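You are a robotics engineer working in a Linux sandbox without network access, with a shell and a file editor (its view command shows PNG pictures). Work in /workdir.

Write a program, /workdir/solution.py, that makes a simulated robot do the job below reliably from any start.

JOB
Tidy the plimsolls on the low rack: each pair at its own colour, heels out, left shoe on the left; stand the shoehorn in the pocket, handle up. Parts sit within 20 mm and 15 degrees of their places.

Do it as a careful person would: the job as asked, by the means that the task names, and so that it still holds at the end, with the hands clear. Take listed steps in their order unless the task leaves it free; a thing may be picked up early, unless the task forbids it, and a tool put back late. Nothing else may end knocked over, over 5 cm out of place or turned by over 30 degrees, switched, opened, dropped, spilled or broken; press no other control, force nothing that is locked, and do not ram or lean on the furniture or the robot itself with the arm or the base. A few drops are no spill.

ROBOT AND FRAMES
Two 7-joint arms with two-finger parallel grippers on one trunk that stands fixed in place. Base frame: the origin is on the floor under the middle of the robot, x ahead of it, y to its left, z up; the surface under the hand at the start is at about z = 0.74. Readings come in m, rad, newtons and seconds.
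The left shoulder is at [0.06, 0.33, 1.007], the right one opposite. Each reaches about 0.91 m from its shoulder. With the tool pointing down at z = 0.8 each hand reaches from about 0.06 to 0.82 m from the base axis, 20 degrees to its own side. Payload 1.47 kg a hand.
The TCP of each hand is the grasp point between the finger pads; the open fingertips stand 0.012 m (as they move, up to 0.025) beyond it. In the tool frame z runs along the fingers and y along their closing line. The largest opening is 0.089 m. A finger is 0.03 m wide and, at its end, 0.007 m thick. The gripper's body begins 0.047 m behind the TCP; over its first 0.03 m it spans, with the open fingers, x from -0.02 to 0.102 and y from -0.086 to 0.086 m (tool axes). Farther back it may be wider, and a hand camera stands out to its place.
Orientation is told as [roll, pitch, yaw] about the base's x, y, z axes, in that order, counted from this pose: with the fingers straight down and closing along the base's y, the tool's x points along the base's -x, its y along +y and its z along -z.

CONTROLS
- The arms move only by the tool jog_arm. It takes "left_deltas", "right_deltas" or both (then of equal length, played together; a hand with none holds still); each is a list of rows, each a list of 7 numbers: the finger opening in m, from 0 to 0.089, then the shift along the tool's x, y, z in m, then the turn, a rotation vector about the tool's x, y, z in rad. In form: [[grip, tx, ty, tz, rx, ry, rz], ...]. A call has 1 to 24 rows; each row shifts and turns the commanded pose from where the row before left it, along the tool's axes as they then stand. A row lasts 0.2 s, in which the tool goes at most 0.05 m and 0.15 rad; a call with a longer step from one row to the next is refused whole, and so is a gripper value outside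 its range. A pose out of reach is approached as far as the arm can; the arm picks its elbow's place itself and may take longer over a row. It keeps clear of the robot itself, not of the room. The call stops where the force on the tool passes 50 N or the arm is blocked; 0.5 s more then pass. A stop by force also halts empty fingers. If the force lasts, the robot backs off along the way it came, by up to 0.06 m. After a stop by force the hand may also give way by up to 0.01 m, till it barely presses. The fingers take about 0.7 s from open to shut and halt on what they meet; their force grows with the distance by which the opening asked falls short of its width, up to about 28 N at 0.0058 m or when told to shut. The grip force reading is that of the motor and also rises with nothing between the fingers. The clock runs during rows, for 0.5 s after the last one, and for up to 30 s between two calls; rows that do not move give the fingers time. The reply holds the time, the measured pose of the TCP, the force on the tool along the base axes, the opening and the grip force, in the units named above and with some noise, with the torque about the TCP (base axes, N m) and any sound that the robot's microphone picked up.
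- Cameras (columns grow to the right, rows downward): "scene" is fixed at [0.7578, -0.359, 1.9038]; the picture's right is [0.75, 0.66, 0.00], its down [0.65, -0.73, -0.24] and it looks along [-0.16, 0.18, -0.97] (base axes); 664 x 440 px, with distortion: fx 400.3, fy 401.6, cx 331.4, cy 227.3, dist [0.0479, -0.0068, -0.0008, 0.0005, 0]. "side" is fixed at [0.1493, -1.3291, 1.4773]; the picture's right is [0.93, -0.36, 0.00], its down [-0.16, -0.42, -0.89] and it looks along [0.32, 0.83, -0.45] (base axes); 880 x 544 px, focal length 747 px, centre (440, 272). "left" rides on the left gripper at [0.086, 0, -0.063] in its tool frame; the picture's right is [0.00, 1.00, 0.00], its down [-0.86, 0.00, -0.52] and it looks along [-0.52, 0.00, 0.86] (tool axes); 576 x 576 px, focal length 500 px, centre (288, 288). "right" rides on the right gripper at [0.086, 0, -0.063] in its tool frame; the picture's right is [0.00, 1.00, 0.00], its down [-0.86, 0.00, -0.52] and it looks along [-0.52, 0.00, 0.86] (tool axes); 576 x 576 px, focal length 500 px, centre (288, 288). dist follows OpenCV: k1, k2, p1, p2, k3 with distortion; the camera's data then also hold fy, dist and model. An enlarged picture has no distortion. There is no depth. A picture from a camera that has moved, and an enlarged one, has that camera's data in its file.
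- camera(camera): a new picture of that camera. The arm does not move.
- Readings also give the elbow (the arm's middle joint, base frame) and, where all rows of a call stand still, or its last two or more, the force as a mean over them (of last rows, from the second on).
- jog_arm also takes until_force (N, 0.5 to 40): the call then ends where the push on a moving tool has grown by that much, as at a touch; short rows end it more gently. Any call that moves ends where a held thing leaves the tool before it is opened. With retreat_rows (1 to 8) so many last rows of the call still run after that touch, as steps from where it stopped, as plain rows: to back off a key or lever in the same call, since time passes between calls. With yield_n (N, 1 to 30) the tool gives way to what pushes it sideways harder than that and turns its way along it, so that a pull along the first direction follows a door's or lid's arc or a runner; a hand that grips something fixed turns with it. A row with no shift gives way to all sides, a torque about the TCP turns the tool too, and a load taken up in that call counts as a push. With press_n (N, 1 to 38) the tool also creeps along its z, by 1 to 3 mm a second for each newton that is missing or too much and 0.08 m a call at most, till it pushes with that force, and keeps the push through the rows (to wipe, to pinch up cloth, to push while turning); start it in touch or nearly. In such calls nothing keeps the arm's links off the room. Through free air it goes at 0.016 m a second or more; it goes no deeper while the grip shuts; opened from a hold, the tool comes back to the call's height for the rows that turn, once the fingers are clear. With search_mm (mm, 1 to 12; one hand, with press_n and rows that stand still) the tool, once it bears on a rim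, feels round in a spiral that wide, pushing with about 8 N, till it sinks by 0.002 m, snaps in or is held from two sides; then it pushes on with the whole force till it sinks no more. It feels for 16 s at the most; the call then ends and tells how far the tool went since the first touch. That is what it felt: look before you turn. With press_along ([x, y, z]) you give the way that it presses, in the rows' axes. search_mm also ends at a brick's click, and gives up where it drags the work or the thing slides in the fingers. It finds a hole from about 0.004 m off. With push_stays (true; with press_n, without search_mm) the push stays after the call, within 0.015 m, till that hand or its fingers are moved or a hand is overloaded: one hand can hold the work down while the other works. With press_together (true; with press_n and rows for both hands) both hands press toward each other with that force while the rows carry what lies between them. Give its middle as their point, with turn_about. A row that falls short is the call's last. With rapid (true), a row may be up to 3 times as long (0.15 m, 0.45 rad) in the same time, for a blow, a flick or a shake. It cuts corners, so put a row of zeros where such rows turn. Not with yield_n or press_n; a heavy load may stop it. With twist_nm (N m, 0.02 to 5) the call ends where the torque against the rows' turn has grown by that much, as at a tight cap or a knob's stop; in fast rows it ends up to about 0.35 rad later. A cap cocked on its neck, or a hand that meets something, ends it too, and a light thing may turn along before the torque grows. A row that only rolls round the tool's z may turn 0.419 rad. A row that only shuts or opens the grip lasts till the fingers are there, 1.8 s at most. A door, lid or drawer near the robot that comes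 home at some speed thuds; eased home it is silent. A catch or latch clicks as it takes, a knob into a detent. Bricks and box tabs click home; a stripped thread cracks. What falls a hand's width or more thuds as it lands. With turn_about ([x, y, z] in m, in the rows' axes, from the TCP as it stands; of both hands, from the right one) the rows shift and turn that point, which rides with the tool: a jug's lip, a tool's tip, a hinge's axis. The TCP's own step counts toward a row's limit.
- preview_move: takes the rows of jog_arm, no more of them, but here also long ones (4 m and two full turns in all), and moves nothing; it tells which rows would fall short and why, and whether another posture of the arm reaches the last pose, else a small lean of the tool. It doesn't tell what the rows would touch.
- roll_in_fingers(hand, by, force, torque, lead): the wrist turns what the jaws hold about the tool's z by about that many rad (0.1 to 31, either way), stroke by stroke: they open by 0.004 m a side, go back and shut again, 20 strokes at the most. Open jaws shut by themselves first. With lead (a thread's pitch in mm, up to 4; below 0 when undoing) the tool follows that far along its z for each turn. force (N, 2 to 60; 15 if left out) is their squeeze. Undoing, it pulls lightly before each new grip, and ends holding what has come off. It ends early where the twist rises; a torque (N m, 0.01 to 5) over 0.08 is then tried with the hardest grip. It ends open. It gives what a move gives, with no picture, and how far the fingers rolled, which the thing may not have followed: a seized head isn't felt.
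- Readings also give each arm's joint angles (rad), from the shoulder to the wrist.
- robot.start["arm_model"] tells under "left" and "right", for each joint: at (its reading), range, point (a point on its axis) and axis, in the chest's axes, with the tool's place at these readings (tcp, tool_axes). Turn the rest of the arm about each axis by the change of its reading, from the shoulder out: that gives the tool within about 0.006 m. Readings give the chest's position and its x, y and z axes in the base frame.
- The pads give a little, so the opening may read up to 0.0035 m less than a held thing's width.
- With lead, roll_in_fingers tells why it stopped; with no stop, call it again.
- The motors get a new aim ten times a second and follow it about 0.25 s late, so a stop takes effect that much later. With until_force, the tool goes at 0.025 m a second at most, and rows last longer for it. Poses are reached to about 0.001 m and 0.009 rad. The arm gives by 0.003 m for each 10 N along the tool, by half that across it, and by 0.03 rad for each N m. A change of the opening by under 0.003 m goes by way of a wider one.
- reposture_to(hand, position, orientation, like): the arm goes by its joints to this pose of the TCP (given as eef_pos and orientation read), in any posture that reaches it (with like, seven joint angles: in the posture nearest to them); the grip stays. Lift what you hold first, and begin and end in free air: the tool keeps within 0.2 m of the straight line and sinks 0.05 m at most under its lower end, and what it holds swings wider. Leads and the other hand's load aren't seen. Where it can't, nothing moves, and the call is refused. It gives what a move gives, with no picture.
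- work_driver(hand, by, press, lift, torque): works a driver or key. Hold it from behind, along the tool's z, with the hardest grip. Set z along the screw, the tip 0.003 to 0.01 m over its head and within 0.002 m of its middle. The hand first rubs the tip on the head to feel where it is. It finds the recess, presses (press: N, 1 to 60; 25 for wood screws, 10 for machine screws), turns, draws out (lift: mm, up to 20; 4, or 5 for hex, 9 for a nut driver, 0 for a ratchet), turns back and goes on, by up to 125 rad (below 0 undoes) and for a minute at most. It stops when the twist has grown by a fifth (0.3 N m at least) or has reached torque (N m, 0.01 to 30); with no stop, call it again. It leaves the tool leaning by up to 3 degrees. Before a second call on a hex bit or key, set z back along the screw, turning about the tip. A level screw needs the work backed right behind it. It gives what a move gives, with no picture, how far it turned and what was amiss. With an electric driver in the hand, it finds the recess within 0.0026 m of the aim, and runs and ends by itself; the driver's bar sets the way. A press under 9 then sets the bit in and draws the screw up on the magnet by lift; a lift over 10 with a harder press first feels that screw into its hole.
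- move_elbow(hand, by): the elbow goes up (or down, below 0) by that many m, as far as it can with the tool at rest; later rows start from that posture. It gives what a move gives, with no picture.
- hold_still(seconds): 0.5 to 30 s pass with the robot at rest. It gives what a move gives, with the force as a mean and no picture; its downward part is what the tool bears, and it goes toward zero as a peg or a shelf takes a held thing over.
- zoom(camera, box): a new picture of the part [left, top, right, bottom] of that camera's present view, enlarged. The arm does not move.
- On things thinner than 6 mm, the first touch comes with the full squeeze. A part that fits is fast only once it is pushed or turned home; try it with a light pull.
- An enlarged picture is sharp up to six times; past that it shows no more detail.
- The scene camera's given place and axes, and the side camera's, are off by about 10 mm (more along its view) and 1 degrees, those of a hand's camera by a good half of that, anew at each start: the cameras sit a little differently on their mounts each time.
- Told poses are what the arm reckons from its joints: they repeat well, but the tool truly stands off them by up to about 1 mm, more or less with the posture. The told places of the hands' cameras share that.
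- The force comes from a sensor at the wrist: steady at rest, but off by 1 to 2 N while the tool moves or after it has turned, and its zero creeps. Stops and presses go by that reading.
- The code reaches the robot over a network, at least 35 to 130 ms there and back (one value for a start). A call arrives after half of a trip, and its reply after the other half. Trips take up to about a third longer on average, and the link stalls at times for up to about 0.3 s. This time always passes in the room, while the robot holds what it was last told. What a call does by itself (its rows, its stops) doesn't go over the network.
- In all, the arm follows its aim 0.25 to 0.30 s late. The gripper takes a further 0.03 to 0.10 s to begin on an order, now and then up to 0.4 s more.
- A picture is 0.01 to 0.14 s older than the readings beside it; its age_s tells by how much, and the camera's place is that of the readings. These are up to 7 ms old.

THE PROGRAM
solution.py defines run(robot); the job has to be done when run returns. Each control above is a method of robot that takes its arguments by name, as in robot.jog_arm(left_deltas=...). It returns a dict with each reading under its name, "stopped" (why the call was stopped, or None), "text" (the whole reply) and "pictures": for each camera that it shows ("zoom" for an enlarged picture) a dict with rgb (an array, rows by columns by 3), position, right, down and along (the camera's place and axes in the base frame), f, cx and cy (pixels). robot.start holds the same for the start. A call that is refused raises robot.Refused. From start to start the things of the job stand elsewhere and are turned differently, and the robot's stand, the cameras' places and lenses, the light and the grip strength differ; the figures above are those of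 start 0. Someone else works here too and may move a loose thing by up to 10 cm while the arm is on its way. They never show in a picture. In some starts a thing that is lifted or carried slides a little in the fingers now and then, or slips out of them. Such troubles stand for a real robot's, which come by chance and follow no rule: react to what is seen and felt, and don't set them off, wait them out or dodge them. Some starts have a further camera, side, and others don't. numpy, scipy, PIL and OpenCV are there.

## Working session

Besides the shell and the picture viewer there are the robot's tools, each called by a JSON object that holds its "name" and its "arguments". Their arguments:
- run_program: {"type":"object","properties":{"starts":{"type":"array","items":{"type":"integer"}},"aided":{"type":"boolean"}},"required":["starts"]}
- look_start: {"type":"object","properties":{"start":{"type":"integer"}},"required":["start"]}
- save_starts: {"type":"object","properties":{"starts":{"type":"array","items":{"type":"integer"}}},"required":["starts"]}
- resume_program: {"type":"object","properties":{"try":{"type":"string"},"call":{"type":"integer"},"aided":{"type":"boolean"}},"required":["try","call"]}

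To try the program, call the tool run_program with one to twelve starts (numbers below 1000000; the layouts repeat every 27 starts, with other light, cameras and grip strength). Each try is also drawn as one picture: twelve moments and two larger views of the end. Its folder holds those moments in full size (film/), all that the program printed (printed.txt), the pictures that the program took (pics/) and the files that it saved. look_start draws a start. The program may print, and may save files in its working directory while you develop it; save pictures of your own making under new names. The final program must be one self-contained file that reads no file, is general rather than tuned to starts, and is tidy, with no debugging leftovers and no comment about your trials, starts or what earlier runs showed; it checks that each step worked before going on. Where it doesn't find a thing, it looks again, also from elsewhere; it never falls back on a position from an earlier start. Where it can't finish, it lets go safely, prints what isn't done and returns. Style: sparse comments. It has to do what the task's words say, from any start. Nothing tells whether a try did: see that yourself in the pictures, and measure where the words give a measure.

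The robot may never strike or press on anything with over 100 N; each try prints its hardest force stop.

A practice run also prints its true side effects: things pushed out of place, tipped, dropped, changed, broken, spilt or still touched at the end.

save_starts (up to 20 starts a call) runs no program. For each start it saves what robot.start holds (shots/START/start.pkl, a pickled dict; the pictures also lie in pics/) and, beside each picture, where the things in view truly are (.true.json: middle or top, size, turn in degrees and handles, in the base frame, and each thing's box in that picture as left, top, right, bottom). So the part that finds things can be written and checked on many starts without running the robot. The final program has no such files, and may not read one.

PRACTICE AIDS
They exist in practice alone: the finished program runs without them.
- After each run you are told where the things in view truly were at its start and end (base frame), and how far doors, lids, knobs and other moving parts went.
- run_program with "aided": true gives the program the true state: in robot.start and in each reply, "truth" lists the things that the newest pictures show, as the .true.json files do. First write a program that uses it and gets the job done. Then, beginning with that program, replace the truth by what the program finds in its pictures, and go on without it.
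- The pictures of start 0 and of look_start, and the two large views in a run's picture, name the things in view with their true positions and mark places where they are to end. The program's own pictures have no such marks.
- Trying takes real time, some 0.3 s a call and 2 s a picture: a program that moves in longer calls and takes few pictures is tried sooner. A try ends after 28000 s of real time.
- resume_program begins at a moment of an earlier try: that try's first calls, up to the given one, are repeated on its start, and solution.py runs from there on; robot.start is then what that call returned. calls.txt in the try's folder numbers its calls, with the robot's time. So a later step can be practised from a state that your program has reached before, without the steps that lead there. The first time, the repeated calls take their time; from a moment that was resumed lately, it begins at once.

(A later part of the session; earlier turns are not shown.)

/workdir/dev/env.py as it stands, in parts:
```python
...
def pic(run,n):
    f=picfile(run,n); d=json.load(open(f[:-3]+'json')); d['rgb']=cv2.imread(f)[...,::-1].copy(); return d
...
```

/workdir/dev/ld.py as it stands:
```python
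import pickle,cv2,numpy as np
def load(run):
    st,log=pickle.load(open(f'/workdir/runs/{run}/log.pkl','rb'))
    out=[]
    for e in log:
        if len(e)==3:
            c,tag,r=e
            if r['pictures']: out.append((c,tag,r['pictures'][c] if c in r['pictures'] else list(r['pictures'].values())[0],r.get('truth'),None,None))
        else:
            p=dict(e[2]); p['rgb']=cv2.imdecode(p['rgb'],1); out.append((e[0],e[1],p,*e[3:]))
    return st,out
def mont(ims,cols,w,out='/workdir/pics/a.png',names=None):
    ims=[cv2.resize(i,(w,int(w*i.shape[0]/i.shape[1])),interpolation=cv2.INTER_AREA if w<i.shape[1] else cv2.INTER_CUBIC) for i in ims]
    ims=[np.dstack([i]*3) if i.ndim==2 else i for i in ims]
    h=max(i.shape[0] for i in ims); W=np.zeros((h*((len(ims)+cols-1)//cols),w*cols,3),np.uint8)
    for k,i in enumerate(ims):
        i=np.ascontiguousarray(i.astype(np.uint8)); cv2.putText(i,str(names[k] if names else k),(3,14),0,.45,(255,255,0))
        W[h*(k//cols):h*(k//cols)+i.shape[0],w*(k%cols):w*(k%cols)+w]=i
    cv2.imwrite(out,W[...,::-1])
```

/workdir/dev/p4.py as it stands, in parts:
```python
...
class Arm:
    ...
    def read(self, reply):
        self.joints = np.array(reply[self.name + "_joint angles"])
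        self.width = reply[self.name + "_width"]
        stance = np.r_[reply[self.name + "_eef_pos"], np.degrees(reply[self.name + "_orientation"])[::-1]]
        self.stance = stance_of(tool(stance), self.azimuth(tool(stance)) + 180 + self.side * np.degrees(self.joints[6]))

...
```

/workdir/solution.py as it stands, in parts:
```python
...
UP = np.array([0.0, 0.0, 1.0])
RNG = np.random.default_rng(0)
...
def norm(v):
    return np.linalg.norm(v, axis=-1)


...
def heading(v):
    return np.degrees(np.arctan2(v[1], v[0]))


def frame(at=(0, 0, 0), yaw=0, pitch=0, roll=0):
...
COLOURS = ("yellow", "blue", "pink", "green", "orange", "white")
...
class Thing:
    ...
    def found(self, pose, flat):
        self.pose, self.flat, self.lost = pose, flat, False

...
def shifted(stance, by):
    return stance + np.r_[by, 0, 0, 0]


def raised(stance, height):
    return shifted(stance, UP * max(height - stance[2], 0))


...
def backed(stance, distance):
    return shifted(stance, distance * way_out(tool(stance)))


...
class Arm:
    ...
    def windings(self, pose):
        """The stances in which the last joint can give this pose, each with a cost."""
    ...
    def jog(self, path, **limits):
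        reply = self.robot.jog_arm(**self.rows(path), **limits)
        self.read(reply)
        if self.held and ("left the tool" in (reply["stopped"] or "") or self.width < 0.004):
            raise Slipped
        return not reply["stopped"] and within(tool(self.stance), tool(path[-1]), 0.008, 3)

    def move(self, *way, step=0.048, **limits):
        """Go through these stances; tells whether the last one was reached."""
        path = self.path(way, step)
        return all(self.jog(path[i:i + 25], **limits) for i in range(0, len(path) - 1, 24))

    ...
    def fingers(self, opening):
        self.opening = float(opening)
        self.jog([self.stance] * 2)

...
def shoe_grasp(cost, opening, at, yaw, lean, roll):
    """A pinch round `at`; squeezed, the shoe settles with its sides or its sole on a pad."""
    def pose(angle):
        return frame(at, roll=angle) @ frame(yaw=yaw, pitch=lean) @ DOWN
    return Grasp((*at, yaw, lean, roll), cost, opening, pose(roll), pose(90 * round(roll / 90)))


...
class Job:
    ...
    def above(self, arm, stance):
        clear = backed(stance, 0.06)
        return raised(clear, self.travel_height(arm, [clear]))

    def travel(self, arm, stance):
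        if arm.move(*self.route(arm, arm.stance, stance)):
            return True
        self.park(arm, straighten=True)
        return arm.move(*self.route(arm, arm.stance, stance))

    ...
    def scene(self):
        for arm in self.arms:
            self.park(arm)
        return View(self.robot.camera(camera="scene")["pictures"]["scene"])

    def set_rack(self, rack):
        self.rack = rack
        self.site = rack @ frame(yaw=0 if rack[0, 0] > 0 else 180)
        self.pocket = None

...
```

{"name": "run_program", "arguments": {"starts": [10,26,12,22,25,6], "aided": true}}

```text
start 10: the program ran to its end; ended at 999 s after 576 calls; force stops 0; side effects: none; picture: runs/012_start10/film.png
truly, at the start (base frame, m): low plimsoll rack middle [0.676, 0.206, 0.806], turned -88.0 degrees; yellow plimsoll middle [0.666, 0.342, 0.819], turned 4.0 degrees; yellow plimsoll middle [0.683, -0.174, 0.819], turned -179.0 degrees; blue plimsoll middle [0.656, 0.436, 0.819], turned -178.0 degrees; blue plimsoll middle [0.656, 0.514, 0.819], turned 180.0 degrees; pink plimsoll middle [0.646, 0.688, 0.819], turned -175.0 degrees; pink plimsoll middle [0.674, 0.092, 0.819], turned 1.0 degrees; green plimsoll middle [0.686, -0.251, 0.819], turned -175.0 degrees; green plimsoll middle [0.656, 0.608, 0.819], turned 4.0 degrees; orange plimsoll middle [0.679, -0.079, 0.819], turned -178.0 degrees; orange plimsoll middle [0.678, -0.002, 0.819], turned -180.0 degrees; white plimsoll middle [0.67, 0.172, 0.818], turned -179.0 degrees; white plimsoll middle [0.669, 0.264, 0.819], turned 0.0 degrees; shoehorn middle [0.492, -0.205, 0.747], turned -80.0 degrees
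truly, at the end (base frame, m): low plimsoll rack middle [0.676, 0.206, 0.806], turned -88.0 degrees; yellow plimsoll middle [0.65, 0.686, 0.819], turned 2.0 degrees; yellow plimsoll middle [0.653, 0.608, 0.819], turned 1.0 degrees; blue plimsoll middle [0.656, 0.515, 0.819], turned 3.0 degrees; blue plimsoll middle [0.659, 0.436, 0.819], turned 1.0 degrees; pink plimsoll middle [0.661, 0.344, 0.819], turned 2.0 degrees; pink plimsoll middle [0.665, 0.264, 0.819], turned 1.0 degrees; green plimsoll middle [0.67, 0.171, 0.819], turned 3.0 degrees; green plimsoll middle [0.67, 0.091, 0.819], turned 1.0 degrees; orange plimsoll middle [0.676, 0.003, 0.819], turned 2.0 degrees; orange plimsoll middle [0.68, -0.078, 0.819], turned 2.0 degrees; white plimsoll middle [0.682, -0.17, 0.818], turned 3.0 degrees; white plimsoll middle [0.684, -0.25, 0.819], turned 1.0 degrees; shoehorn middle [0.684, -0.339, 0.837], turned 93.0 degrees
All plimsolls and the shoehorn are in place.
{'straighten': 7, 'moves': 27} real 1359 events 14

start 26: the program ran to its end; ended at 819 s after 467 calls; force stops 0; side effects: none; picture: runs/012_start26/film.png
truly, at the start (base frame, m): low plimsoll rack middle [0.59, 0.167, 0.806], turned 89.0 degrees; yellow plimsoll middle [0.593, 0.03, 0.819], turned -179.0 degrees; yellow plimsoll middle [0.605, 0.546, 0.819], turned -2.0 degrees; blue plimsoll middle [0.598, -0.065, 0.819], turned -2.0 degrees; blue plimsoll middle [0.594, -0.142, 0.819], turned -3.0 degrees; pink plimsoll middle [0.593, -0.316, 0.819], turned 1.0 degrees; pink plimsoll middle [0.599, 0.28, 0.819], turned 178.0 degrees; green plimsoll middle [0.607, 0.623, 0.819], turned 1.0 degrees; green plimsoll middle [0.588, -0.236, 0.819], turned -179.0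 degrees; orange plimsoll middle [0.604, 0.451, 0.819], turned -1.0 degrees; orange plimsoll middle [0.601, 0.374, 0.819], turned -3.0 degrees; white plimsoll middle [0.598, 0.2, 0.818], turned -2.0 degrees; white plimsoll middle [0.594, 0.108, 0.819], turned 177.0 degrees; shoehorn middle [0.438, -0.278, 0.747], turned -92.0 degrees
truly, at the end (base frame, m): low plimsoll rack middle [0.59, 0.167, 0.806], turned 89.0 degrees; yellow plimsoll middle [0.589, -0.316, 0.819], turned 180.0 degrees; yellow plimsoll middle [0.59, -0.237, 0.819], turned 178.0 degrees; blue plimsoll middle [0.59, -0.145, 0.819], turned -180.0 degrees; blue plimsoll middle [0.592, -0.066, 0.819], turned 178.0 degrees; pink plimsoll middle [0.595, 0.03, 0.819], turned 180.0 degrees; pink plimsoll middle [0.597, 0.107, 0.819], turned 178.0 degrees; green plimsoll middle [0.599, 0.201, 0.819], turned 179.0 degrees; green plimsoll middle [0.602, 0.279, 0.819], turned 177.0 degrees; orange plimsoll middle [0.602, 0.372, 0.819], turned -180.0 degrees; orange plimsoll middle [0.603, 0.452, 0.819], turned 177.0 degrees; white plimsoll middle [0.606, 0.545, 0.818], turned -179.0 degrees; white plimsoll middle [0.607, 0.624, 0.819], turned 177.0 degrees; shoehorn middle [0.606, 0.701, 0.839], turned 78.0 degrees
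All plimsolls and the shoehorn are in place.
{'moves': 23, 'straighten': 4} real 1137 events 10

start 12: the program ran to its end; ended at 765 s after 474 calls; force stops 0; side effects: none; picture: runs/012_start12/film.png
truly, at the start (base frame, m): low plimsoll rack middle [0.629, 0.14, 0.806], turned -90.0 degrees; yellow plimsoll middle [0.623, 0.277, 0.819], turned 2.0 degrees; yellow plimsoll middle [0.624, -0.239, 0.819], turned 179.0 degrees; blue plimsoll middle [0.616, 0.371, 0.819], turned 180.0 degrees; blue plimsoll middle [0.618, 0.449, 0.819], turned 178.0 degrees; pink plimsoll middle [0.614, 0.623, 0.819], turned -177.0 degrees; pink plimsoll middle [0.623, 0.027, 0.819], turned -1.0 degrees; green plimsoll middle [0.624, -0.317, 0.819], turned -177.0 degrees; green plimsoll middle [0.622, 0.543, 0.819], turned 2.0 degrees; orange plimsoll middle [0.622, -0.145, 0.819], turned -180.0 degrees; orange plimsoll middle [0.624, -0.067, 0.819], turned 178.0 degrees; white plimsoll middle [0.622, 0.107, 0.818], turned 179.0 degrees; white plimsoll middle [0.624, 0.199, 0.819], turned -2.0 degrees; shoehorn middle [0.468, -0.267, 0.747], turned -80.0 degrees
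truly, at the end (base frame, m): low plimsoll rack middle [0.629, 0.14, 0.806], turned -90.0 degrees; yellow plimsoll middle [0.619, 0.623, 0.819], turned 1.0 degrees; yellow plimsoll middle [0.62, 0.543, 0.819], turned 0.0 degrees; blue plimsoll middle [0.621, 0.451, 0.819], turned 1.0 degrees; blue plimsoll middle [0.621, 0.371, 0.819], turned 0.0 degrees; pink plimsoll middle [0.62, 0.282, 0.819], turned 1.0 degrees; pink plimsoll middle [0.621, 0.199, 0.819], turned -1.0 degrees; green plimsoll middle [0.624, 0.106, 0.819], turned 1.0 degrees; green plimsoll middle [0.623, 0.027, 0.819], turned -1.0 degrees; orange plimsoll middle [0.623, -0.066, 0.819], turned 1.0 degrees; orange plimsoll middle [0.623, -0.145, 0.819], turned 0.0 degrees; white plimsoll middle [0.624, -0.237, 0.818], turned 2.0 degrees; white plimsoll middle [0.623, -0.316, 0.819], turned 0.0 degrees; shoehorn middle [0.631, -0.392, 0.839], turned -96.0 degrees
All plimsolls and the shoehorn are in place.
{'moves': 24} real 1142 events 5

start 22: the program ran to its end; ended at 816 s after 466 calls; force stops 0; side effects: none; picture: runs/012_start22/film.png
truly, at the start (base frame, m): low plimsoll rack middle [0.681, 0.129, 0.806], turned -90.0 degrees; yellow plimsoll middle [0.675, 0.266, 0.819], turned 2.0 degrees; yellow plimsoll middle [0.676, -0.25, 0.819], turned 179.0 degrees; blue plimsoll middle [0.668, 0.36, 0.819], turned 180.0 degrees; blue plimsoll middle [0.671, 0.438, 0.819], turned 178.0 degrees; pink plimsoll middle [0.667, 0.612, 0.819], turned -177.0 degrees; pink plimsoll middle [0.675, 0.016, 0.819], turned -1.0 degrees; green plimsoll middle [0.676, -0.328, 0.819], turned -177.0 degrees; green plimsoll middle [0.674, 0.532, 0.819], turned 2.0 degrees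; orange plimsoll middle [0.674, -0.156, 0.819], turned -180.0 degrees; orange plimsoll middle [0.676, -0.078, 0.819], turned 178.0 degrees; white plimsoll middle [0.674, 0.096, 0.818], turned 179.0 degrees; white plimsoll middle [0.676, 0.188, 0.819], turned -2.0 degrees; shoehorn middle [0.506, -0.148, 0.747], turned -82.0 degrees
truly, at the end (base frame, m): low plimsoll rack middle [0.681, 0.129, 0.806], turned -90.0 degrees; yellow plimsoll middle [0.671, 0.609, 0.819], turned 2.0 degrees; yellow plimsoll middle [0.671, 0.53, 0.819], turned -1.0 degrees; blue plimsoll middle [0.673, 0.439, 0.819], turned 2.0 degrees; blue plimsoll middle [0.671, 0.358, 0.819], turned -1.0 degrees; pink plimsoll middle [0.673, 0.266, 0.819], turned 2.0 degrees; pink plimsoll middle [0.673, 0.187, 0.819], turned -1.0 degrees; green plimsoll middle [0.674, 0.094, 0.819], turned 2.0 degrees; green plimsoll middle [0.675, 0.015, 0.819], turned 0.0 degrees; orange plimsoll middle [0.676, -0.078, 0.819], turned 2.0 degrees; orange plimsoll middle [0.676, -0.157, 0.819], turned -1.0 degrees; white plimsoll middle [0.675, -0.249, 0.818], turned 1.0 degrees; white plimsoll middle [0.676, -0.328, 0.819], turned 0.0 degrees; shoehorn middle [0.684, -0.404, 0.839], turned -91.0 degrees
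All plimsolls and the shoehorn are in place.
{'straighten': 1, 'moves': 24} real 1146 events 3

start 25: the program ran to its end; ended at 865 s after 493 calls; force stops 0; side effects: none; picture: runs/012_start25/film.png
truly, at the start (base frame, m): low plimsoll rack middle [0.594, -0.126, 0.806], turned 90.0 degrees; yellow plimsoll middle [0.599, -0.263, 0.819], turned -179.0 degrees; yellow plimsoll middle [0.603, 0.253, 0.819], turned -1.0 degrees; blue plimsoll middle [0.605, -0.357, 0.819], turned -1.0 degrees; blue plimsoll middle [0.602, -0.435, 0.819], turned -2.0 degrees; pink plimsoll middle [0.604, -0.609, 0.819], turned 2.0 degrees; pink plimsoll middle [0.601, -0.013, 0.819], turned 178.0 degrees; green plimsoll middle [0.604, 0.331, 0.819], turned 2.0 degrees; green plimsoll middle [0.598, -0.529, 0.819], turned -178.0 degrees; orange plimsoll middle [0.604, 0.159, 0.819], turned 0.0 degrees; orange plimsoll middle [0.601, 0.081, 0.819], turned -2.0 degrees; white plimsoll middle [0.602, -0.093, 0.818], turned -1.0 degrees; white plimsoll middle [0.599, -0.185, 0.819], turned 178.0 degrees; shoehorn middle [0.397, -0.277, 0.747], turned -97.0 degrees
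truly, at the end (base frame, m): low plimsoll rack middle [0.594, -0.126, 0.806], turned 90.0 degrees; yellow plimsoll middle [0.601, -0.608, 0.819], turned -179.0 degrees; yellow plimsoll middle [0.6, -0.528, 0.819], turned 179.0 degrees; blue plimsoll middle [0.602, -0.436, 0.819], turned -179.0 degrees; blue plimsoll middle [0.603, -0.357, 0.819], turned 178.0 degrees; pink plimsoll middle [0.602, -0.262, 0.819], turned 180.0 degrees; pink plimsoll middle [0.604, -0.185, 0.819], turned 179.0 degrees; green plimsoll middle [0.605, -0.092, 0.819], turned -179.0 degrees; green plimsoll middle [0.603, -0.012, 0.819], turned 178.0 degrees; orange plimsoll middle [0.604, 0.08, 0.819], turned -180.0 degrees; orange plimsoll middle [0.603, 0.159, 0.819], turned 179.0 degrees; white plimsoll middle [0.603, 0.252, 0.818], turned -179.0 degrees; white plimsoll middle [0.604, 0.33, 0.819], turned 179.0 degrees; shoehorn middle [0.6, 0.416, 0.839], turned -95.0 degrees
All plimsolls and the shoehorn are in place.
{'straighten': 6, 'moves': 22} real 1119 events 8

start 6: the program ran to its end; ended at 726 s after 431 calls; force stops 0; side effects: none; picture: runs/012_start6/film.png
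truly, at the start (base frame, m): low plimsoll rack middle [0.536, 0.056, 0.806], turned -90.0 degrees; yellow plimsoll middle [0.53, 0.193, 0.819], turned 2.0 degrees; yellow plimsoll middle [0.53, -0.323, 0.819], turned 179.0 degrees; blue plimsoll middle [0.524, 0.287, 0.819], turned 180.0 degrees; blue plimsoll middle [0.526, 0.365, 0.819], turned 178.0 degrees; pink plimsoll middle [0.523, 0.539, 0.819], turned -177.0 degrees; pink plimsoll middle [0.53, -0.057, 0.819], turned -1.0 degrees; green plimsoll middle [0.53, -0.401, 0.819], turned -177.0 degrees; green plimsoll middle [0.53, 0.459, 0.819], turned 2.0 degrees; orange plimsoll middle [0.529, -0.229, 0.819], turned -180.0 degrees; orange plimsoll middle [0.53, -0.151, 0.819], turned 178.0 degrees; white plimsoll middle [0.529, 0.023, 0.818], turned 179.0 degrees; white plimsoll middle [0.531, 0.115, 0.819], turned -2.0 degrees; shoehorn middle [0.371, -0.181, 0.747], turned -75.0 degrees
truly, at the end (base frame, m): low plimsoll rack middle [0.536, 0.056, 0.806], turned -90.0 degrees; yellow plimsoll middle [0.526, 0.538, 0.819], turned 1.0 degrees; yellow plimsoll middle [0.526, 0.46, 0.819], turned 0.0 degrees; blue plimsoll middle [0.528, 0.367, 0.819], turned 1.0 degrees; blue plimsoll middle [0.526, 0.285, 0.819], turned -1.0 degrees; pink plimsoll middle [0.528, 0.194, 0.819], turned 0.0 degrees; pink plimsoll middle [0.529, 0.114, 0.819], turned -1.0 degrees; green plimsoll middle [0.528, 0.021, 0.819], turned 1.0 degrees; green plimsoll middle [0.526, -0.058, 0.819], turned -1.0 degrees; orange plimsoll middle [0.529, -0.151, 0.819], turned 1.0 degrees; orange plimsoll middle [0.529, -0.23, 0.819], turned -1.0 degrees; white plimsoll middle [0.529, -0.323, 0.818], turned 1.0 degrees; white plimsoll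 middle [0.528, -0.4, 0.819], turned 0.0 degrees; shoehorn middle [0.54, -0.489, 0.837], turned 90.0 degrees
All plimsolls and the shoehorn are in place.
{'moves': 21, 'straighten': 1} real 1001 events 8
```

```bash
cd /workdir; for s in 10 26 12 22 25 6; do echo "== $s"; grep -E '!!|scores|horn stands' runs/012_start$s/trace.txt | cut -c1-170; done
```

```text
== 10
  109 #61 !! find white R plimsoll True flat [-0.     0.045  0.045] y-2 t0 y0.0 t0 d[-1.  1. -4.]
  130 #72 !!   slide yellow R plimsoll 0 936] y90.0 t1 d[-0.  3. -1.]
  268 #151 !!   confirm pink L plimsoll False true [0.495, 0.46, 0.774] y93.0 t0 d[ 1.  1. -4.] label
  268 #151 !! pick failed pink L plimsoll
  308 #177 !!   slide orange L plimsoll 0 36] y-88.0 t1 d[-0. -1. -1.]
  579 #341 !!   slide green L plimsoll 0 3] y-85.0 t12 d[ 1. -2. -0.]
  588 #347 !!   set green L plimsoll True  [-0.001 -0.01   0.   ] y3 t0 85.0 t0 d[-2. -0. -4.]
  630 #374 !!   slide white R plimsoll 0 32] y-89.0 t2 d[ 2. -1.  0.]
  768 #456    scores mid 0.09 max 0.42@8
  768 #456    scores mid 0.04 max 0.29@650
  768 #456 !!   horn stands False true [0.681, -0.328, 0.838] y-105.0 t12 d[10. -2.  5.]
  780 #463 !! find shoehorn True askew [-0.009 -0.548  0.098] y154 t79 5.0 t12 d[-2. -2.  0.]
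  800 #474 !! short ['row 2 (row 2: the arm is stretched; short by 0.023 m and 0.0 rad)']
  801 #475 !! short ['row 1 (row 1: the arm is stretched; short by 0.02 m and 0.0 rad)']
  873 #512    scores mid 0.02 max 0.62@14
  873 #512    scores mid -0.03 max 0.39@7
  873 #512 !!   horn stands False true [0.683, -0.336, 0.838] y84.0 t11 d[8. 6. 5.]
  885 #519 !! find shoehorn True askew [-0.007 -0.554  0.097] y-145 t79 4.0 t11 d[-1.  1. -1.]
  979 #566    scores mid 0.09 max 0.75@670
  979 #566    scores mid 0.05 max 0.39@9
  979 #566   horn stands True true [0.684, -0.339, 0.837] y93.0 t12 d[7. 9. 6.]
== 26
  265 #151 !!   slide white R plimsoll 0 5] y178.0 t32 d[-4. -2. 19.]
  271 #157 !!   confirm white R plimsoll False true [0.633, 0.623, 0.819] y179.0 t0 d[-0. -1. -4.] label
  271 #157 !!   set white R plimsoll True  [-0.026 -0.     0.   ] y0 t0 79.0 t0 d[-0. -1. -4.]
  344 #200 !! short ['row 19 (row 19: joint 1 at its end (1 is at the shoulder); short by 0.008 m and 0.017 rad)']
  345 #201 !! short ['row 1 (row 1: joint 1 at its end (1 is at the shoulder); short by 0.01 m and 0.0 rad)']
  358 #205 !!   slide green R plimsoll 0 36] y-92.0 t1 d[-1. -3. -1.]
  516 #299 !!   confirm blue R plimsoll False true [0.594, -0.142, 0.819] y-3.0 t0 d[-0. -1. -4.] mid 0.63 max 0.65@45
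  516 #299 !! pick failed blue R plimsoll
  525 #304 !! find blue R plimsoll True flat [ 0.003 -0.297  0.045] y-2 t0 -3.0 t0 d[-1. -1. -4.]
  773 #444 !!   regauge True [ 0.002 -0.    -0.003] y-0 t3 true [0.606, 0.703, 0.978] y78.0 t2 d[ 0. -0.  3.]
  793 #455    scores mid 0.74 max 0.88@813
  793 #455    scores mid 0.42 max 0.54@485
  793 #455   horn stands True true [0.606, 0.701, 0.839] y78.0 t0 d[-0.  1.  4.]
== 12
  333 #197 !! pick failed blue L plimsoll
  338 #201 !! find blue L plimsoll True flat [-0.224  0.237  0.   ] y86 t0 86.0 t0 d[ 1.  0. -4.]
  503 #308 !!   slide white R plimsoll 0 12] y-2.0 t44 d[ 6.  1. 21.]
  510 #314 !!   confirm white R plimsoll False true [0.598, -0.316, 0.819] y-2.0 t0 d[ 1. -0. -4.] label
  510 #314 !!   set white R plimsoll True  [-0.026 -0.001  0.   ] y-2 t0 -2.0 t0 d[ 1. -0. -4.]
  739 #461    scores mid 0.25 max 0.92@886
  739 #461    scores mid 0.17 max 0.53@231
  739 #461   horn stands True true [0.631, -0.392, 0.839] y-96.0 t4 d[-3. -3.  4.]
== 22
  115 #63 !!   slide pink L plimsoll 0 2] y-91.0 t13 d[ 2. -1.  2.]
  560 #323 !! pick failed white R plimsoll
  570 #328 !! find white R plimsoll True flat [-0.139  0.001  0.   ] y91 t0 92.0 t0 d[-1.  0. -4.]
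  791 #454    scores mid 0.21 max 0.90@559
  791 #454    scores mid 0.12 max 0.52@105
  791 #454   horn stands True true [0.684, -0.404, 0.839] y-91.0 t5 d[-5. -4.  4.]
== 25
  133 #74 !!   slide yellow R plimsoll 0 32] y-91.0 t1 d[ 1. -1. -0.]
  226 #125 !! short ['row 15 (row 15: joint 1 at its end (1 is at the shoulder); short by 0.009 m and 0.035 rad)']
  226 #126 !! short ['row 1 (row 1: joint 1 at its end (1 is at the shoulder); short by 0.004 m and 0.0 rad)']
  440 #247 !!   confirm yellow L plimsoll False true [0.407, -0.609, 0.774] y-92.0 t0 d[-6. 71. -4.] mid 0.21 max 0.33@117
  441 #248 !! pick failed yellow L plimsoll
  446 #252 !! find yellow L plimsoll True flat [-0.192 -0.471  0.   ] y-91 t0 92.0 t0 d[-0.  0. -4.]
  762 #435    scores mid 0.10 max 0.54@308
  762 #435    scores mid 0.05 max 0.34@954
  762 #435 !!   horn stands False true [0.591, 0.408, 0.838] y106.0 t11 d[11.  2.  5.]
  771 #441 !! find shoehorn True askew [-0.011  0.547  0.099] y-155 t79 y106.0 t11 d[1. 1. 1.]
  845 #483    scores mid 0.49 max 0.88@842
  845 #483    scores mid 0.38 max 0.55@637
  845 #483   horn stands True true [0.6, 0.416, 0.839] y-95.0 t3 d[ 2. -6.  4.]
== 6
   90 #53 !! find yellow R plimsoll True flat [-0.176  0.     0.   ] y89 t0 90.0 t0 d[-2.  0. -4.]
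  154 #88 !!   set green L plimsoll True  [ 0.001 -0.009  0.   ] y1 t0 90.0 t0 d[-3. -1. -4.]
  297 #177 !!   confirm pink L plimsoll False true [0.523, 0.539, 0.819] y-177.0 t0 d[-1.  2. -4.] mid 0.45 max 0.59@135
  299 #178 !! pick failed pink L plimsoll
  306 #182 !! find pink L plimsoll True flat [-0.006  0.469  0.045] y-178 t0 77.0 t0 d[-0. -2. -4.]
  495 #292 !! STOP stopped in row 14 (right hand): the held thing left the tool; the commanded pose is now th
  502 #298 !! find orange L plimsoll True flat [-0.214 -0.517  0.   ] y84 t0 84.0 t1 d[-1. -0. -3.]
  648 #382 !! STOP stopped in row 9 (right hand): the held thing left the tool; the commanded pose is now the
  707 #420    scores mid 0.35 max 0.85@970
  707 #420    scores mid 0.26 max 0.42@188
  707 #420   horn stands True true [0.54, -0.489, 0.837] y90.0 t12 d[-9.  9.  6.]
```

```bash
cd /workdir && grep -E '#(14[0-9]|15[0-7]) ' runs/012_start26/trace.txt | cut -c1-150; grep -E '#(29[6-9]|30[0-9]) ' runs/012_start12/trace.txt | cut -c1-150; for s in 10 26 12 22 25 6; do grep -E 'MOVE|slide|left the' runs/012_start$s/trace.txt | grep -A1 'MOVE.*0.052 ' | grep -v '^--' | sed -E 's/.*MOVE (.*) plimsoll (.*) cost.*/\1 \2/; s/.*plimsoll//' | paste - - | cut -c1-140; done
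cat > /tmp/a.py <<'E'
exec(open('/workdir/dev/env.py').read())
mont([pic('012_start26',n)['rgb'] for n in (147,151)]+[pic('012_start12',n)['rgb'] for n in (304,308)]+[pic('012_start10',n)['rgb'] for n in (341,)]+[pic('012_start22',n)['rgb'] for n in (63,)],6,300)
E
python3 /tmp/a.py
```

```text
  243 #140   confirm green L plimsoll True true [0.599, 0.201, 0.819] y179.0 t0 d[ 0.  0. -4.] label
  243 #140   set green L plimsoll True  [-0.001 -0.001  0.   ] y-1 t0 79.0 t0 d[ 0.  0. -4.]
  243 #140 MOVE white R plimsoll left [ -0.014  -0.003   0.052 180.      8.      0.   ] cost 580 [-0.    -0.044  0.045] y-179 t0 -> [0.002 0.47  0.045
  246 #142     jog_ l 3 [0.608 0.112 0.945] [-1.  8.  0.] j [-0.   0.6  0.6  1.3 -0.3  1.4 -2.6] w 0.06 F [-0.1, -0.1, -0.3] 
  246 #143   confirm white R plimsoll True true [0.594, 0.108, 0.819] y177.0 t0 d[-0. -1. -4.] label
  247 #144     jog_ l 2 [0.609 0.11  0.897] [-3.  8.  0.] j [-0.   0.7  0.6  1.4 -0.3  1.3 -2.6] w 0.0604 F [0.0, 0.1, -0.3] 
  250 #145     jog_ l 16 [0.609 0.11  0.837] [-4.  8.  0.] j [-0.   0.7  0.5  1.5 -0.3  1.2 -2.6] w 0.06 F [0.0, -0.1, 0.0] 
  250 #146   confirm white R plimsoll True true [0.594, 0.108, 0.819] y177.0 t0 d[-1. -2. -4.] label
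  252 #147     jog_ l 1 [0.609 0.109 0.839] [-3.  8.  0.] j [-0.   0.7  0.5  1.5 -0.3  1.2 -2.6] w 0.0284 F [-0.6, 0.7, 3.7] 
  254 #148     jog_ l 3 [0.608 0.109 0.897] [-4.  8. -0.] j [-0.   0.7  0.6  1.4 -0.3  1.3 -2.7] w 0.0281 F [0.0, -0.2, -0.9] 
  259 #149     jog_ l 24 [0.614 0.367 0.955] [178.   9.  -0.] j [-0.2  0.2  0.1  1.9 -0.   0.9 -0.1] w 0.0275 F [0.0, -0.5, -0.3] 
  265 #150     jog_ l 23 [0.621 0.625 0.955] [-1.  8.  0.] j [-0.2  0.8 -0.4  1.   0.2  1.5  2.5] w 0.0272 F [0.0, 0.0, -0.9] 
  265 #151 !!   slide white R plimsoll 0 5] y178.0 t32 d[-4. -2. 19.]
  266 #152     jog_ l 3 [0.621 0.624 0.902] [-1.  8. -0.] j [-0.2  0.8 -0.4  1.1  0.2  1.4  2.5] w 0.0272 F [0.0, 0.2, -0.2] 
  268 #153     jog_ l 14 [0.622 0.625 0.881] [-1.  8. -0.] j [-0.2  0.8 -0.4  1.2  0.2  1.3  2.5] w 0.0272 F [1.9, -0.1, -0.7] stopped in row 6 (left 
  269 #154     jog_ l 1 [0.62  0.625 0.881] [-1.  8. -0.] j [-0.2  0.8 -0.4  1.2  0.2  1.3  2.5] w 0.0604 F [0.2, 0.0, -0.1] 
  271 #155     jog_ l 3 [0.621 0.625 0.941] [-1.  8. -0.] j [-0.2  0.8 -0.4  1.   0.2  1.5  2.5] w 0.0604 F [0.3, -0.1, -0.1] 
  271 #156     jog_ l 1 [0.621 0.625 0.944] [-1.  8.  0.] j [-0.2  0.8 -0.4  1.   0.2  1.5  2.5] w 0.0604 F [0.2, -0.2, -0.6] 
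  271 #157 !!   confirm white R plimsoll False true [0.633, 0.623, 0.819] y179.0 t0 d[-0. -1. -4.] label
  271 #157 !!   set white R plimsoll True  [-0.026 -0.     0.   ] y0 t0 79.0 t0 d[-0. -1. -4.]
  271 #157 MOVE pink R plimsoll left [ -0.014  -0.003   0.042 180.      0.      0.   ] cost 139 [0.002 0.127 0.045] y179 t0 -> [ 0.002 -0.046  0.045] 
  485 #296     jog_ l 2 [0.609 0.197 0.945] [-180.    8.   -0.] j [ 1.   0.3 -0.8  1.8  0.2  0.9  0.1] w 0.0644 F [0.0, -0.2, 0.0] 
  485 #297   confirm pink R plimsoll True true [0.621, 0.199, 0.819] y-1.0 t0 d[-0.  1. -4.] label
  485 #297   set pink R plimsoll True  [-0.001 -0.     0.   ] y-1 t0 -1.0 t0 d[-0.  1. -4.]
  485 #297 MOVE white R plimsoll right [ -0.014  -0.003   0.052 180.      8.      0.   ] cost 293 [-0.175 -0.198  0.   ] y-91 t0 -> [-0.002 -0.469  0.
  488 #298     jog_ l 11 [0.299 0.5   1.06 ] [-130.    0.   -0.] j [ 0.5 -0.9 -0.7  2.3 -0.5  1.6  0.8] w 0.0644 F [0.5, -0.3, 0.0] 
  491 #300     jog_ r 12 [ 0.447 -0.031  0.943] [89.  8.  0.] j [ 0.9  0.2 -0.2  1.9 -0.1  1.2  2.3] w 0.06 F [0.1, -0.2, 0.0] 
  491 #301   confirm white R plimsoll True true [0.45, -0.047, 0.774] y-91.0 t0 d[ 1. -0. -4.] label
  493 #302     jog_ r 4 [ 0.45  -0.033  0.852] [89.  8.  0.] j [ 0.9  0.3 -0.2  2.  -0.1  0.9  2.3] w 0.06 F [0.0, 0.0, 0.4] 
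  496 #303     jog_ r 16 [ 0.448 -0.033  0.792] [89.  8. -0.] j [ 0.9  0.4 -0.2  2.1 -0.1  0.8  2.3] w 0.06 F [0.3, -0.1, 0.2] 
  496 #304   confirm white R plimsoll True true [0.45, -0.047, 0.774] y-91.0 t0 d[ 1. -0. -4.] label
  498 #305     jog_ r 1 [ 0.449 -0.032  0.795] [89.  8. -0.] j [ 0.9  0.4 -0.2  2.1 -0.   0.8  2.3] w 0.0292 F [-1.0, 0.4, 5.8] 
  500 #306     jog_ r 3 [ 0.448 -0.033  0.852] [89.  8. -0.] j [ 0.9  0.3 -0.2  2.  -0.1  0.9  2.3] w 0.032 F [0.2, -0.1, -0.9] 
  503 #307     jog_ r 16 [ 0.611 -0.319  0.955] [180.   8.   0.] j [ 0.5  0.2 -0.5  1.9  0.1  0.9 -0.1] w 0.0276 F [-0.3, 0.1, -1.0] 
  503 #308 !!   slide white R plimsoll 0 12] y-2.0 t44 d[ 6.  1. 21.]
  505 #309     jog_ r 3 [ 0.61  -0.319  0.902] [-179.    8.    0.] j [ 0.4  0.3 -0.4  2.   0.2  0.8 -0.1] w 0.0276 F [-0.5, -0.1, -1.0] 
pink L left [ -0.014   0.003   0.052 180.    -16.      0.   ]	 1.9 ] y93.0 t1 d[-10.  -0.  -2.]
yellow L left [ -0.014   0.003   0.052 180.     18.      0.   ]	 0.5 .936] y2.0 t2 d[-0. -1. -2.]
white R right [ -0.014  -0.003   0.052 180.      8.      0.   ]	 -0.2 .933] y1.0 t2 d[-0. -0. -0.]
pink L right [ -0.014   0.003   0.052 180.     -8.      0.   ]	 1.2 35] y180.0 t4 d[ 1. -0. -1.]
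yellow L right [ -0.014   0.003   0.052 180.      8.      0.   ]	 -0.5 4] y-180.0 t1 d[-2.  2. -2.]
green L left [ -0.014   0.003   0.052 180.      8.      0.   ]	 1.2 35] y179.0 t4 d[ 1.  0. -1.]
white R left [ -0.014  -0.003   0.052 180.      8.      0.   ]	 0 5] y178.0 t32 d[-4. -2. 19.]
white R left [ -0.014  -0.003   0.052 180.     -8.      0.   ]	 0.1 933] y87.0 t1 d[-2.  1. -0.]
white R left [ -0.014  -0.003   0.052 180.      8.      0.   ]	 1.1 29] y178.0 t3 d[-0. -1.  2.]
green L right [ -0.014   0.003   0.052 180.      8.      0.   ]	 1.5 .932] y0.0 t2 d[-1. -1. -1.]
pink L left [ -0.014   0.003   0.052 180.     -8.      0.   ]	 1.1 0.93] y0.0 t6 d[-0. -0.  4.]
yellow L left [ -0.014   0.003   0.052 180.      8.      0.   ]	 0.6 .935] y2.0 t0 d[-1. -2. -2.]
white R right [ -0.014  -0.003   0.052 180.      8.      0.   ]	 0 12] y-2.0 t44 d[ 6.  1. 21.]
white L right [ -0.014   0.003   0.052 180.      8.      0.   ]	 0.8 .934] y1.0 t2 d[-0. -1. -1.]
white R right [ -0.014  -0.003   0.052 180.      8.      0.   ]	 0.7 934] y-1.0 t2 d[ 1.  1. -2.]
yellow L left [ -0.014   0.003   0.052 180.      8.      0.   ]	 0.0 .934] y1.0 t0 d[ 0. -1. -1.]
yellow R left [ -0.014  -0.003   0.042 180.      8.      0.   ]	 0.4 .935] y0.0 t1 d[ 0.  2. -1.]
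green L right [ -0.014   0.003   0.052 180.      0.      0.   ]	 0.3 36] y-89.0 t0 d[-2. -1. -3.]
white R right [ -0.014  -0.003   0.052 180.      8.      0.   ]	white R left [ -0.014  -0.003   0.052 180.      0.      0.   ]
 2.1 932] y89.0 t2 d[-2. -1.  0.]	white R right [ -0.014  -0.003   0.052 180.     18.      0.   ]
 0.9 .933] y0.0 t2 d[-1.  2. -1.]	
green L left [ -0.014   0.003   0.052 180.     -8.      0.   ]	 0.8 4] y-179.0 t0 d[ 0.  1. -1.]
white R left [ -0.014  -0.003   0.052 180.      8.      0.   ]	 0.5 35] y179.0 t1 d[ 1. -1. -1.]
pink L right [ -0.014   0.003   0.052 180.      0.      0.   ]	 -0.7 34] y180.0 t3 d[-1.  2. -2.]
yellow L right [ -0.014   0.003   0.052 180.      8.      0.   ]	yellow L right [ -0.014   0.003   0.052 180.      8.      0.   ]
 -0.2 5] y-179.0 t1 d[ 0.  1. -2.]	
white R right [ -0.014  -0.003   0.052 180.      8.      0.   ]	 1.6 .931] y0.0 t1 d[-2.  1. -0.]
pink L left [ -0.014   0.003   0.052 180.    -16.      0.   ]	yellow L left [ -0.014   0.003   0.042 180.      8.      0.   ]
pink L left [ -0.014   0.003   0.052 180.      8.      0.   ]	 0.5 .933] y0.0 t1 d[-0. -0. -2.]
yellow L left [ -0.014   0.003   0.052 180.      8.      0.   ]	 1.2 .934] y1.0 t1 d[-1. -1. -1.]
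```

View /workdir/pics/a.png

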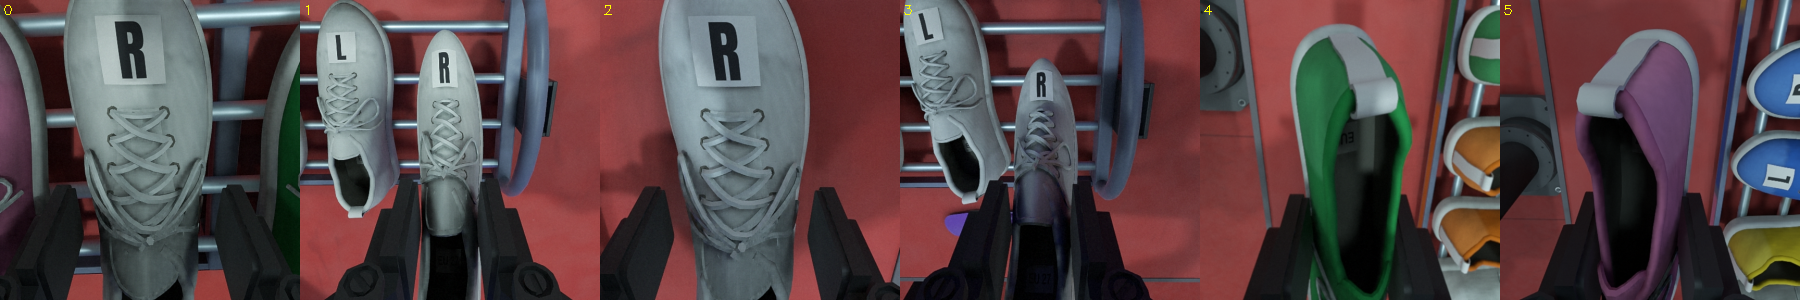

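```bash
cd /workdir && cat > dev/exp4.py <<'E'
def run(robot):
    j=Job(robot); tr=robot.start["truth"]
    j.scene(); tr=robot.camera(camera="scene")["truth"]
    rk=[t for t in tr if 'low' in t['name']][0]; sh=[t for t in tr if t['name'].endswith('plimsoll')]
    d=np.subtract(sh[4]['centre'],sh[6]['centre']); j.set_rack(frame([*rk['centre'][:2],.74],heading(d)-90.15)@frame([-.007,.0115,0])); j.order=list(COLOURS); j.depth=.25
    for i,t in enumerate(sh): j.shoes[t['name'].split()[0],'LR'[i%2]].found(frame([*t['centre'][:2],.785],t['yaw']),True)
    F=open("res.txt","w"); a=j.arms[0]; s=j.shoes["white","R"]
    spot=j.site@frame([-.18,.25-j.site[1,3],0],90)
    def truth():
        c=[t for t in robot.camera(camera="left")["truth"] if t["name"]=="white plimsoll"]
        return min(c,key=lambda t:norm(t["centre"][:2]-a.stance[:2]))
    V=[(.042,-.014,0,8),(.052,-.014,0,8),(.052,-.014,0,0),(.052,-.006,0,8),(.052,0,0,8),(.044,-.014,8,8),(.044,-.014,-8,8),(.042,-.006,0,8),(.048,-.010,0,8),(.052,-.006,0,-8),(.052,-.006,0,18)]
    for k,(z,x,roll,lean) in enumerate([V[0]]+V*3):
        e=RNG.normal(size=2)*.0015
        g=shoe_grasp(0,.064,(x+e[0],-.0025+e[1]-.012*np.sin(np.radians(roll)),z),180,lean,roll)
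        w=lambda P:min(a.windings(P@g.pose),key=lambda w:w[0])[1]
        pick,place=w(s.pose),w(spot); a.opening=.064
        j.travel(a,j.above(a,pick)); a.move(backed(pick,.03),step=.03); a.move(pick,step=.006); a.fingers(0); w0=a.width; dz=a.stance[2]-pick[2]
        a.move(backed(pick,.06),step=.02); a.move(raised(pick,.96),raised(place,.96))
        hi=a.stance.copy(); a.jog([hi,shifted(hi,.1*UP),hi,shifted(hi,.1*UP),hi,shifted(hi,.1*UP),hi]+[hi]*10,rapid=True)
        t=truth(); print(z,x,roll,lean,"e",(e*1000).round(1),"w %.1f %.1f dz %.1f"%(w0*1000,a.width*1000,dz*1000),"tilt",t["tilt"],file=F,flush=True)
        a.move(shifted(place,.07*UP),step=.03); a.move(place,step=.008); a.fingers(.064); a.move(backed(place,.06),raised(place,.93),step=.03)
        t=truth(); s.pose=frame([*t['centre'][:2],.74],t['yaw'])
        if t["tilt"]>5: break
E
cat dev/p[0-6].py dev/exp4.py > solution.py
```

```text
(no output)
```

{"name": "run_program", "arguments": {"starts": [12,2,3], "aided": true}}

```text
start 12: the program ran to its end; ended at 704 s after 446 calls; force stops 1, the hardest at 50 N; side effects: none; picture: runs/013_start12/film.png
truly, at the start (base frame, m): low plimsoll rack middle [0.629, 0.14, 0.806], turned -90.0 degrees; yellow plimsoll middle [0.623, 0.277, 0.819], turned 2.0 degrees; yellow plimsoll middle [0.624, -0.239, 0.819], turned 179.0 degrees; blue plimsoll middle [0.616, 0.371, 0.819], turned 180.0 degrees; blue plimsoll middle [0.618, 0.449, 0.819], turned 178.0 degrees; pink plimsoll middle [0.614, 0.623, 0.819], turned -177.0 degrees; pink plimsoll middle [0.623, 0.027, 0.819], turned -1.0 degrees; green plimsoll middle [0.624, -0.317, 0.819], turned -177.0 degrees; green plimsoll middle [0.622, 0.543, 0.819], turned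 2.0 degrees; orange plimsoll middle [0.622, -0.145, 0.819], turned -180.0 degrees; orange plimsoll middle [0.624, -0.067, 0.819], turned 178.0 degrees; white plimsoll middle [0.622, 0.107, 0.818], turned 179.0 degrees; white plimsoll middle [0.624, 0.199, 0.819], turned -2.0 degrees; shoehorn middle [0.468, -0.267, 0.747], turned -80.0 degrees
truly, at the end (base frame, m): low plimsoll rack middle [0.629, 0.14, 0.806], turned -90.0 degrees; yellow plimsoll middle [0.623, 0.277, 0.819], turned 2.0 degrees; yellow plimsoll middle [0.624, -0.239, 0.819], turned 179.0 degrees; blue plimsoll middle [0.616, 0.371, 0.819], turned 180.0 degrees; blue plimsoll middle [0.618, 0.449, 0.819], turned 178.0 degrees; pink plimsoll middle [0.614, 0.623, 0.819], turned -177.0 degrees; pink plimsoll middle [0.623, 0.027, 0.819], turned -1.0 degrees; green plimsoll middle [0.624, -0.317, 0.819], turned -177.0 degrees; green plimsoll middle [0.622, 0.543, 0.819], turned 2.0 degrees; orange plimsoll middle [0.622, -0.145, 0.819], turned -180.0 degrees; orange plimsoll middle [0.624, -0.067, 0.819], turned 178.0 degrees; white plimsoll middle [0.622, 0.107, 0.818], turned 179.0 degrees; white plimsoll middle [0.439, 0.249, 0.774], turned 88.0 degrees; shoehorn middle [0.468, -0.267, 0.747], turned -80.0 degrees

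start 2: the program ran to its end; ended at 722 s after 446 calls; force stops 0; side effects: none; picture: runs/013_start2/film.png
truly, at the start (base frame, m): low plimsoll rack middle [0.557, -0.046, 0.806], turned -88.0 degrees; yellow plimsoll middle [0.547, 0.09, 0.819], turned 3.0 degrees; yellow plimsoll middle [0.561, -0.425, 0.819], turned -179.0 degrees; blue plimsoll middle [0.538, 0.184, 0.819], turned -179.0 degrees; blue plimsoll middle [0.538, 0.262, 0.819], turned 180.0 degrees; pink plimsoll middle [0.53, 0.436, 0.819], turned -176.0 degrees; pink plimsoll middle [0.553, -0.159, 0.819], turned 0.0 degrees; green plimsoll middle [0.562, -0.503, 0.819], turned -176.0 degrees; green plimsoll middle [0.539, 0.356, 0.819], turned 4.0 degrees; orange plimsoll middle [0.557, -0.331, 0.819], turned -178.0 degrees; orange plimsoll middle [0.556, -0.253, 0.819], turned 180.0 degrees; white plimsoll middle [0.55, -0.079, 0.818], turned -179.0 degrees; white plimsoll middle [0.55, 0.013, 0.819], turned 0.0 degrees; shoehorn middle [0.315, -0.253, 0.747], turned -91.0 degrees; trail shoe middle [0.84, 0.118, 1.017], turned -1.0 degrees; trail shoe middle [0.838, 0.231, 1.017], turned 1.0 degrees
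truly, at the end (base frame, m): low plimsoll rack middle [0.557, -0.046, 0.806], turned -88.0 degrees; yellow plimsoll middle [0.547, 0.09, 0.819], turned 3.0 degrees; yellow plimsoll middle [0.561, -0.425, 0.819], turned -179.0 degrees; blue plimsoll middle [0.538, 0.184, 0.819], turned -179.0 degrees; blue plimsoll middle [0.538, 0.262, 0.819], turned 180.0 degrees; pink plimsoll middle [0.53, 0.436, 0.819], turned -176.0 degrees; pink plimsoll middle [0.553, -0.159, 0.819], turned 0.0 degrees; green plimsoll middle [0.562, -0.503, 0.819], turned -176.0 degrees; green plimsoll middle [0.539, 0.356, 0.819], turned 4.0 degrees; orange plimsoll middle [0.557, -0.331, 0.819], turned -178.0 degrees; orange plimsoll middle [0.556, -0.253, 0.819], turned 180.0 degrees; white plimsoll middle [0.55, -0.079, 0.818], turned -179.0 degrees; white plimsoll middle [0.36, 0.243, 0.774], turned 89.0 degrees; shoehorn middle [0.315, -0.253, 0.747], turned -91.0 degrees

start 3: the program ran to its end; ended at 728 s after 446 calls; force stops 0; side effects: none; picture: runs/013_start3/film.png
truly, at the start (base frame, m): low plimsoll rack middle [0.659, 0.041, 0.806], turned -89.0 degrees; yellow plimsoll middle [0.651, 0.178, 0.819], turned 3.0 degrees; yellow plimsoll middle [0.66, -0.338, 0.819], turned -180.0 degrees; blue plimsoll middle [0.643, 0.272, 0.819], turned -179.0 degrees; blue plimsoll middle [0.644, 0.35, 0.819], turned 179.0 degrees; pink plimsoll middle [0.638, 0.524, 0.819], turned -176.0 degrees; pink plimsoll middle [0.655, -0.072, 0.819], turned 0.0 degrees; green plimsoll middle [0.661, -0.416, 0.819], turned -176.0 degrees; green plimsoll middle [0.646, 0.444, 0.819], turned 3.0 degrees; orange plimsoll middle [0.657, -0.244, 0.819], turned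 -179.0 degrees; orange plimsoll middle [0.657, -0.166, 0.819], turned 179.0 degrees; white plimsoll middle [0.653, 0.008, 0.818], turned -180.0 degrees; white plimsoll middle [0.653, 0.1, 0.819], turned -1.0 degrees; shoehorn middle [0.474, -0.211, 0.747], turned -99.0 degrees
truly, at the end (base frame, m): low plimsoll rack middle [0.659, 0.041, 0.806], turned -89.0 degrees; yellow plimsoll middle [0.651, 0.178, 0.819], turned 3.0 degrees; yellow plimsoll middle [0.66, -0.338, 0.819], turned -180.0 degrees; blue plimsoll middle [0.643, 0.272, 0.819], turned -179.0 degrees; blue plimsoll middle [0.644, 0.35, 0.819], turned 179.0 degrees; pink plimsoll middle [0.638, 0.524, 0.819], turned -176.0 degrees; pink plimsoll middle [0.655, -0.072, 0.819], turned 0.0 degrees; green plimsoll middle [0.661, -0.416, 0.819], turned -176.0 degrees; green plimsoll middle [0.646, 0.444, 0.819], turned 3.0 degrees; orange plimsoll middle [0.657, -0.244, 0.819], turned -179.0 degrees; orange plimsoll middle [0.657, -0.166, 0.819], turned 179.0 degrees; white plimsoll middle [0.653, 0.008, 0.818], turned -180.0 degrees; white plimsoll middle [0.467, 0.246, 0.774], turned 89.0 degrees; shoehorn middle [0.474, -0.211, 0.747], turned -99.0 degrees
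```

```bash
cd /workdir && python3 - <<'E'
import glob,collections
R=collections.defaultdict(list)
for f in sorted(glob.glob('runs/013*/res.txt')):
    for l in open(f):
        p=l.split(); R[tuple(p[:4])].append((int(p[-1]),float(p[-3]),float(p[-5])))
for k,v in R.items(): print(k,[x[0] for x in v],'dz',[round(x[1]) for x in v],'w',[round(x[2]) for x in v])
E
```

```text
('0.042', '-0.014', '0', '8') [2, 1, 1, 2, 1, 2, 1, 1, 1, 2, 1, 1] dz [3, 3, 2, 2, 3, 3, 2, 2, 1, 2, 2, 1] w [30, 31, 30, 31, 31, 31, 31, 31, 31, 31, 31, 31]
('0.052', '-0.014', '0', '8') [2, 1, 3, 1, 2, 2, 2, 2, 3] dz [3, 3, 3, 2, 2, 2, 2, 3, 3] w [28, 28, 28, 28, 28, 28, 28, 28, 28]
('0.052', '-0.014', '0', '0') [2, 3, 0, 2, 2, 2, 2, 2, 2] dz [3, 3, 2, 3, 3, 2, 2, 2, 2] w [28, 28, 28, 28, 28, 28, 28, 28, 28]
('0.052', '-0.006', '0', '8') [2, 3, 2, 3, 2, 2, 2, 3, 2] dz [2, 3, 2, 2, 3, 2, 3, 3, 2] w [28, 28, 28, 28, 28, 28, 28, 28, 28]
('0.052', '0', '0', '8') [0, 1, 0, 2, 1, 0, 1, 1, 1] dz [3, 3, 2, 3, 3, 2, 3, 3, 3] w [28, 28, 28, 28, 28, 28, 28, 28, 28]
('0.044', '-0.014', '8', '8') [1, 6, 2, 1, 3, 1, 1, 1, 2] dz [3, 3, 4, 3, 4, 3, 2, 3, 2] w [30, 30, 30, 30, 30, 30, 30, 30, 30]
('0.044', '-0.014', '-8', '8') [1, 1, 1, 2, 1, 1, 1, 1, 1] dz [3, 2, 2, 2, 3, 2, 3, 3, 3] w [30, 30, 30, 30, 30, 30, 30, 30, 30]
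('0.042', '-0.006', '0', '8') [2, 2, 1, 1, 2, 1, 2, 3, 1] dz [3, 3, 2, 2, 3, 2, 3, 3, 2] w [32, 32, 31, 32, 32, 32, 31, 32, 31]
('0.048', '-0.01', '0', '8') [1, 1, 3, 2, 1, 0, 1, 0, 2] dz [3, 2, 4, 4, 2, 3, 4, 3, 4] w [29, 29, 28, 29, 29, 29, 28, 29, 28]
('0.052', '-0.006', '0', '-8') [1, 2, 2, 0, 1, 1, 2, 1, 2] dz [3, 3, 3, 2, 3, 3, 1, 3, 3] w [28, 29, 28, 29, 29, 29, 29, 29, 29]
('0.052', '-0.006', '0', '18') [1, 2, 1, 2, 3, 1, 2, 3, 1] dz [2, 3, 2, 3, 2, 3, 3, 3, 3] w [28, 28, 28, 28, 28, 28, 28, 28, 28]
```

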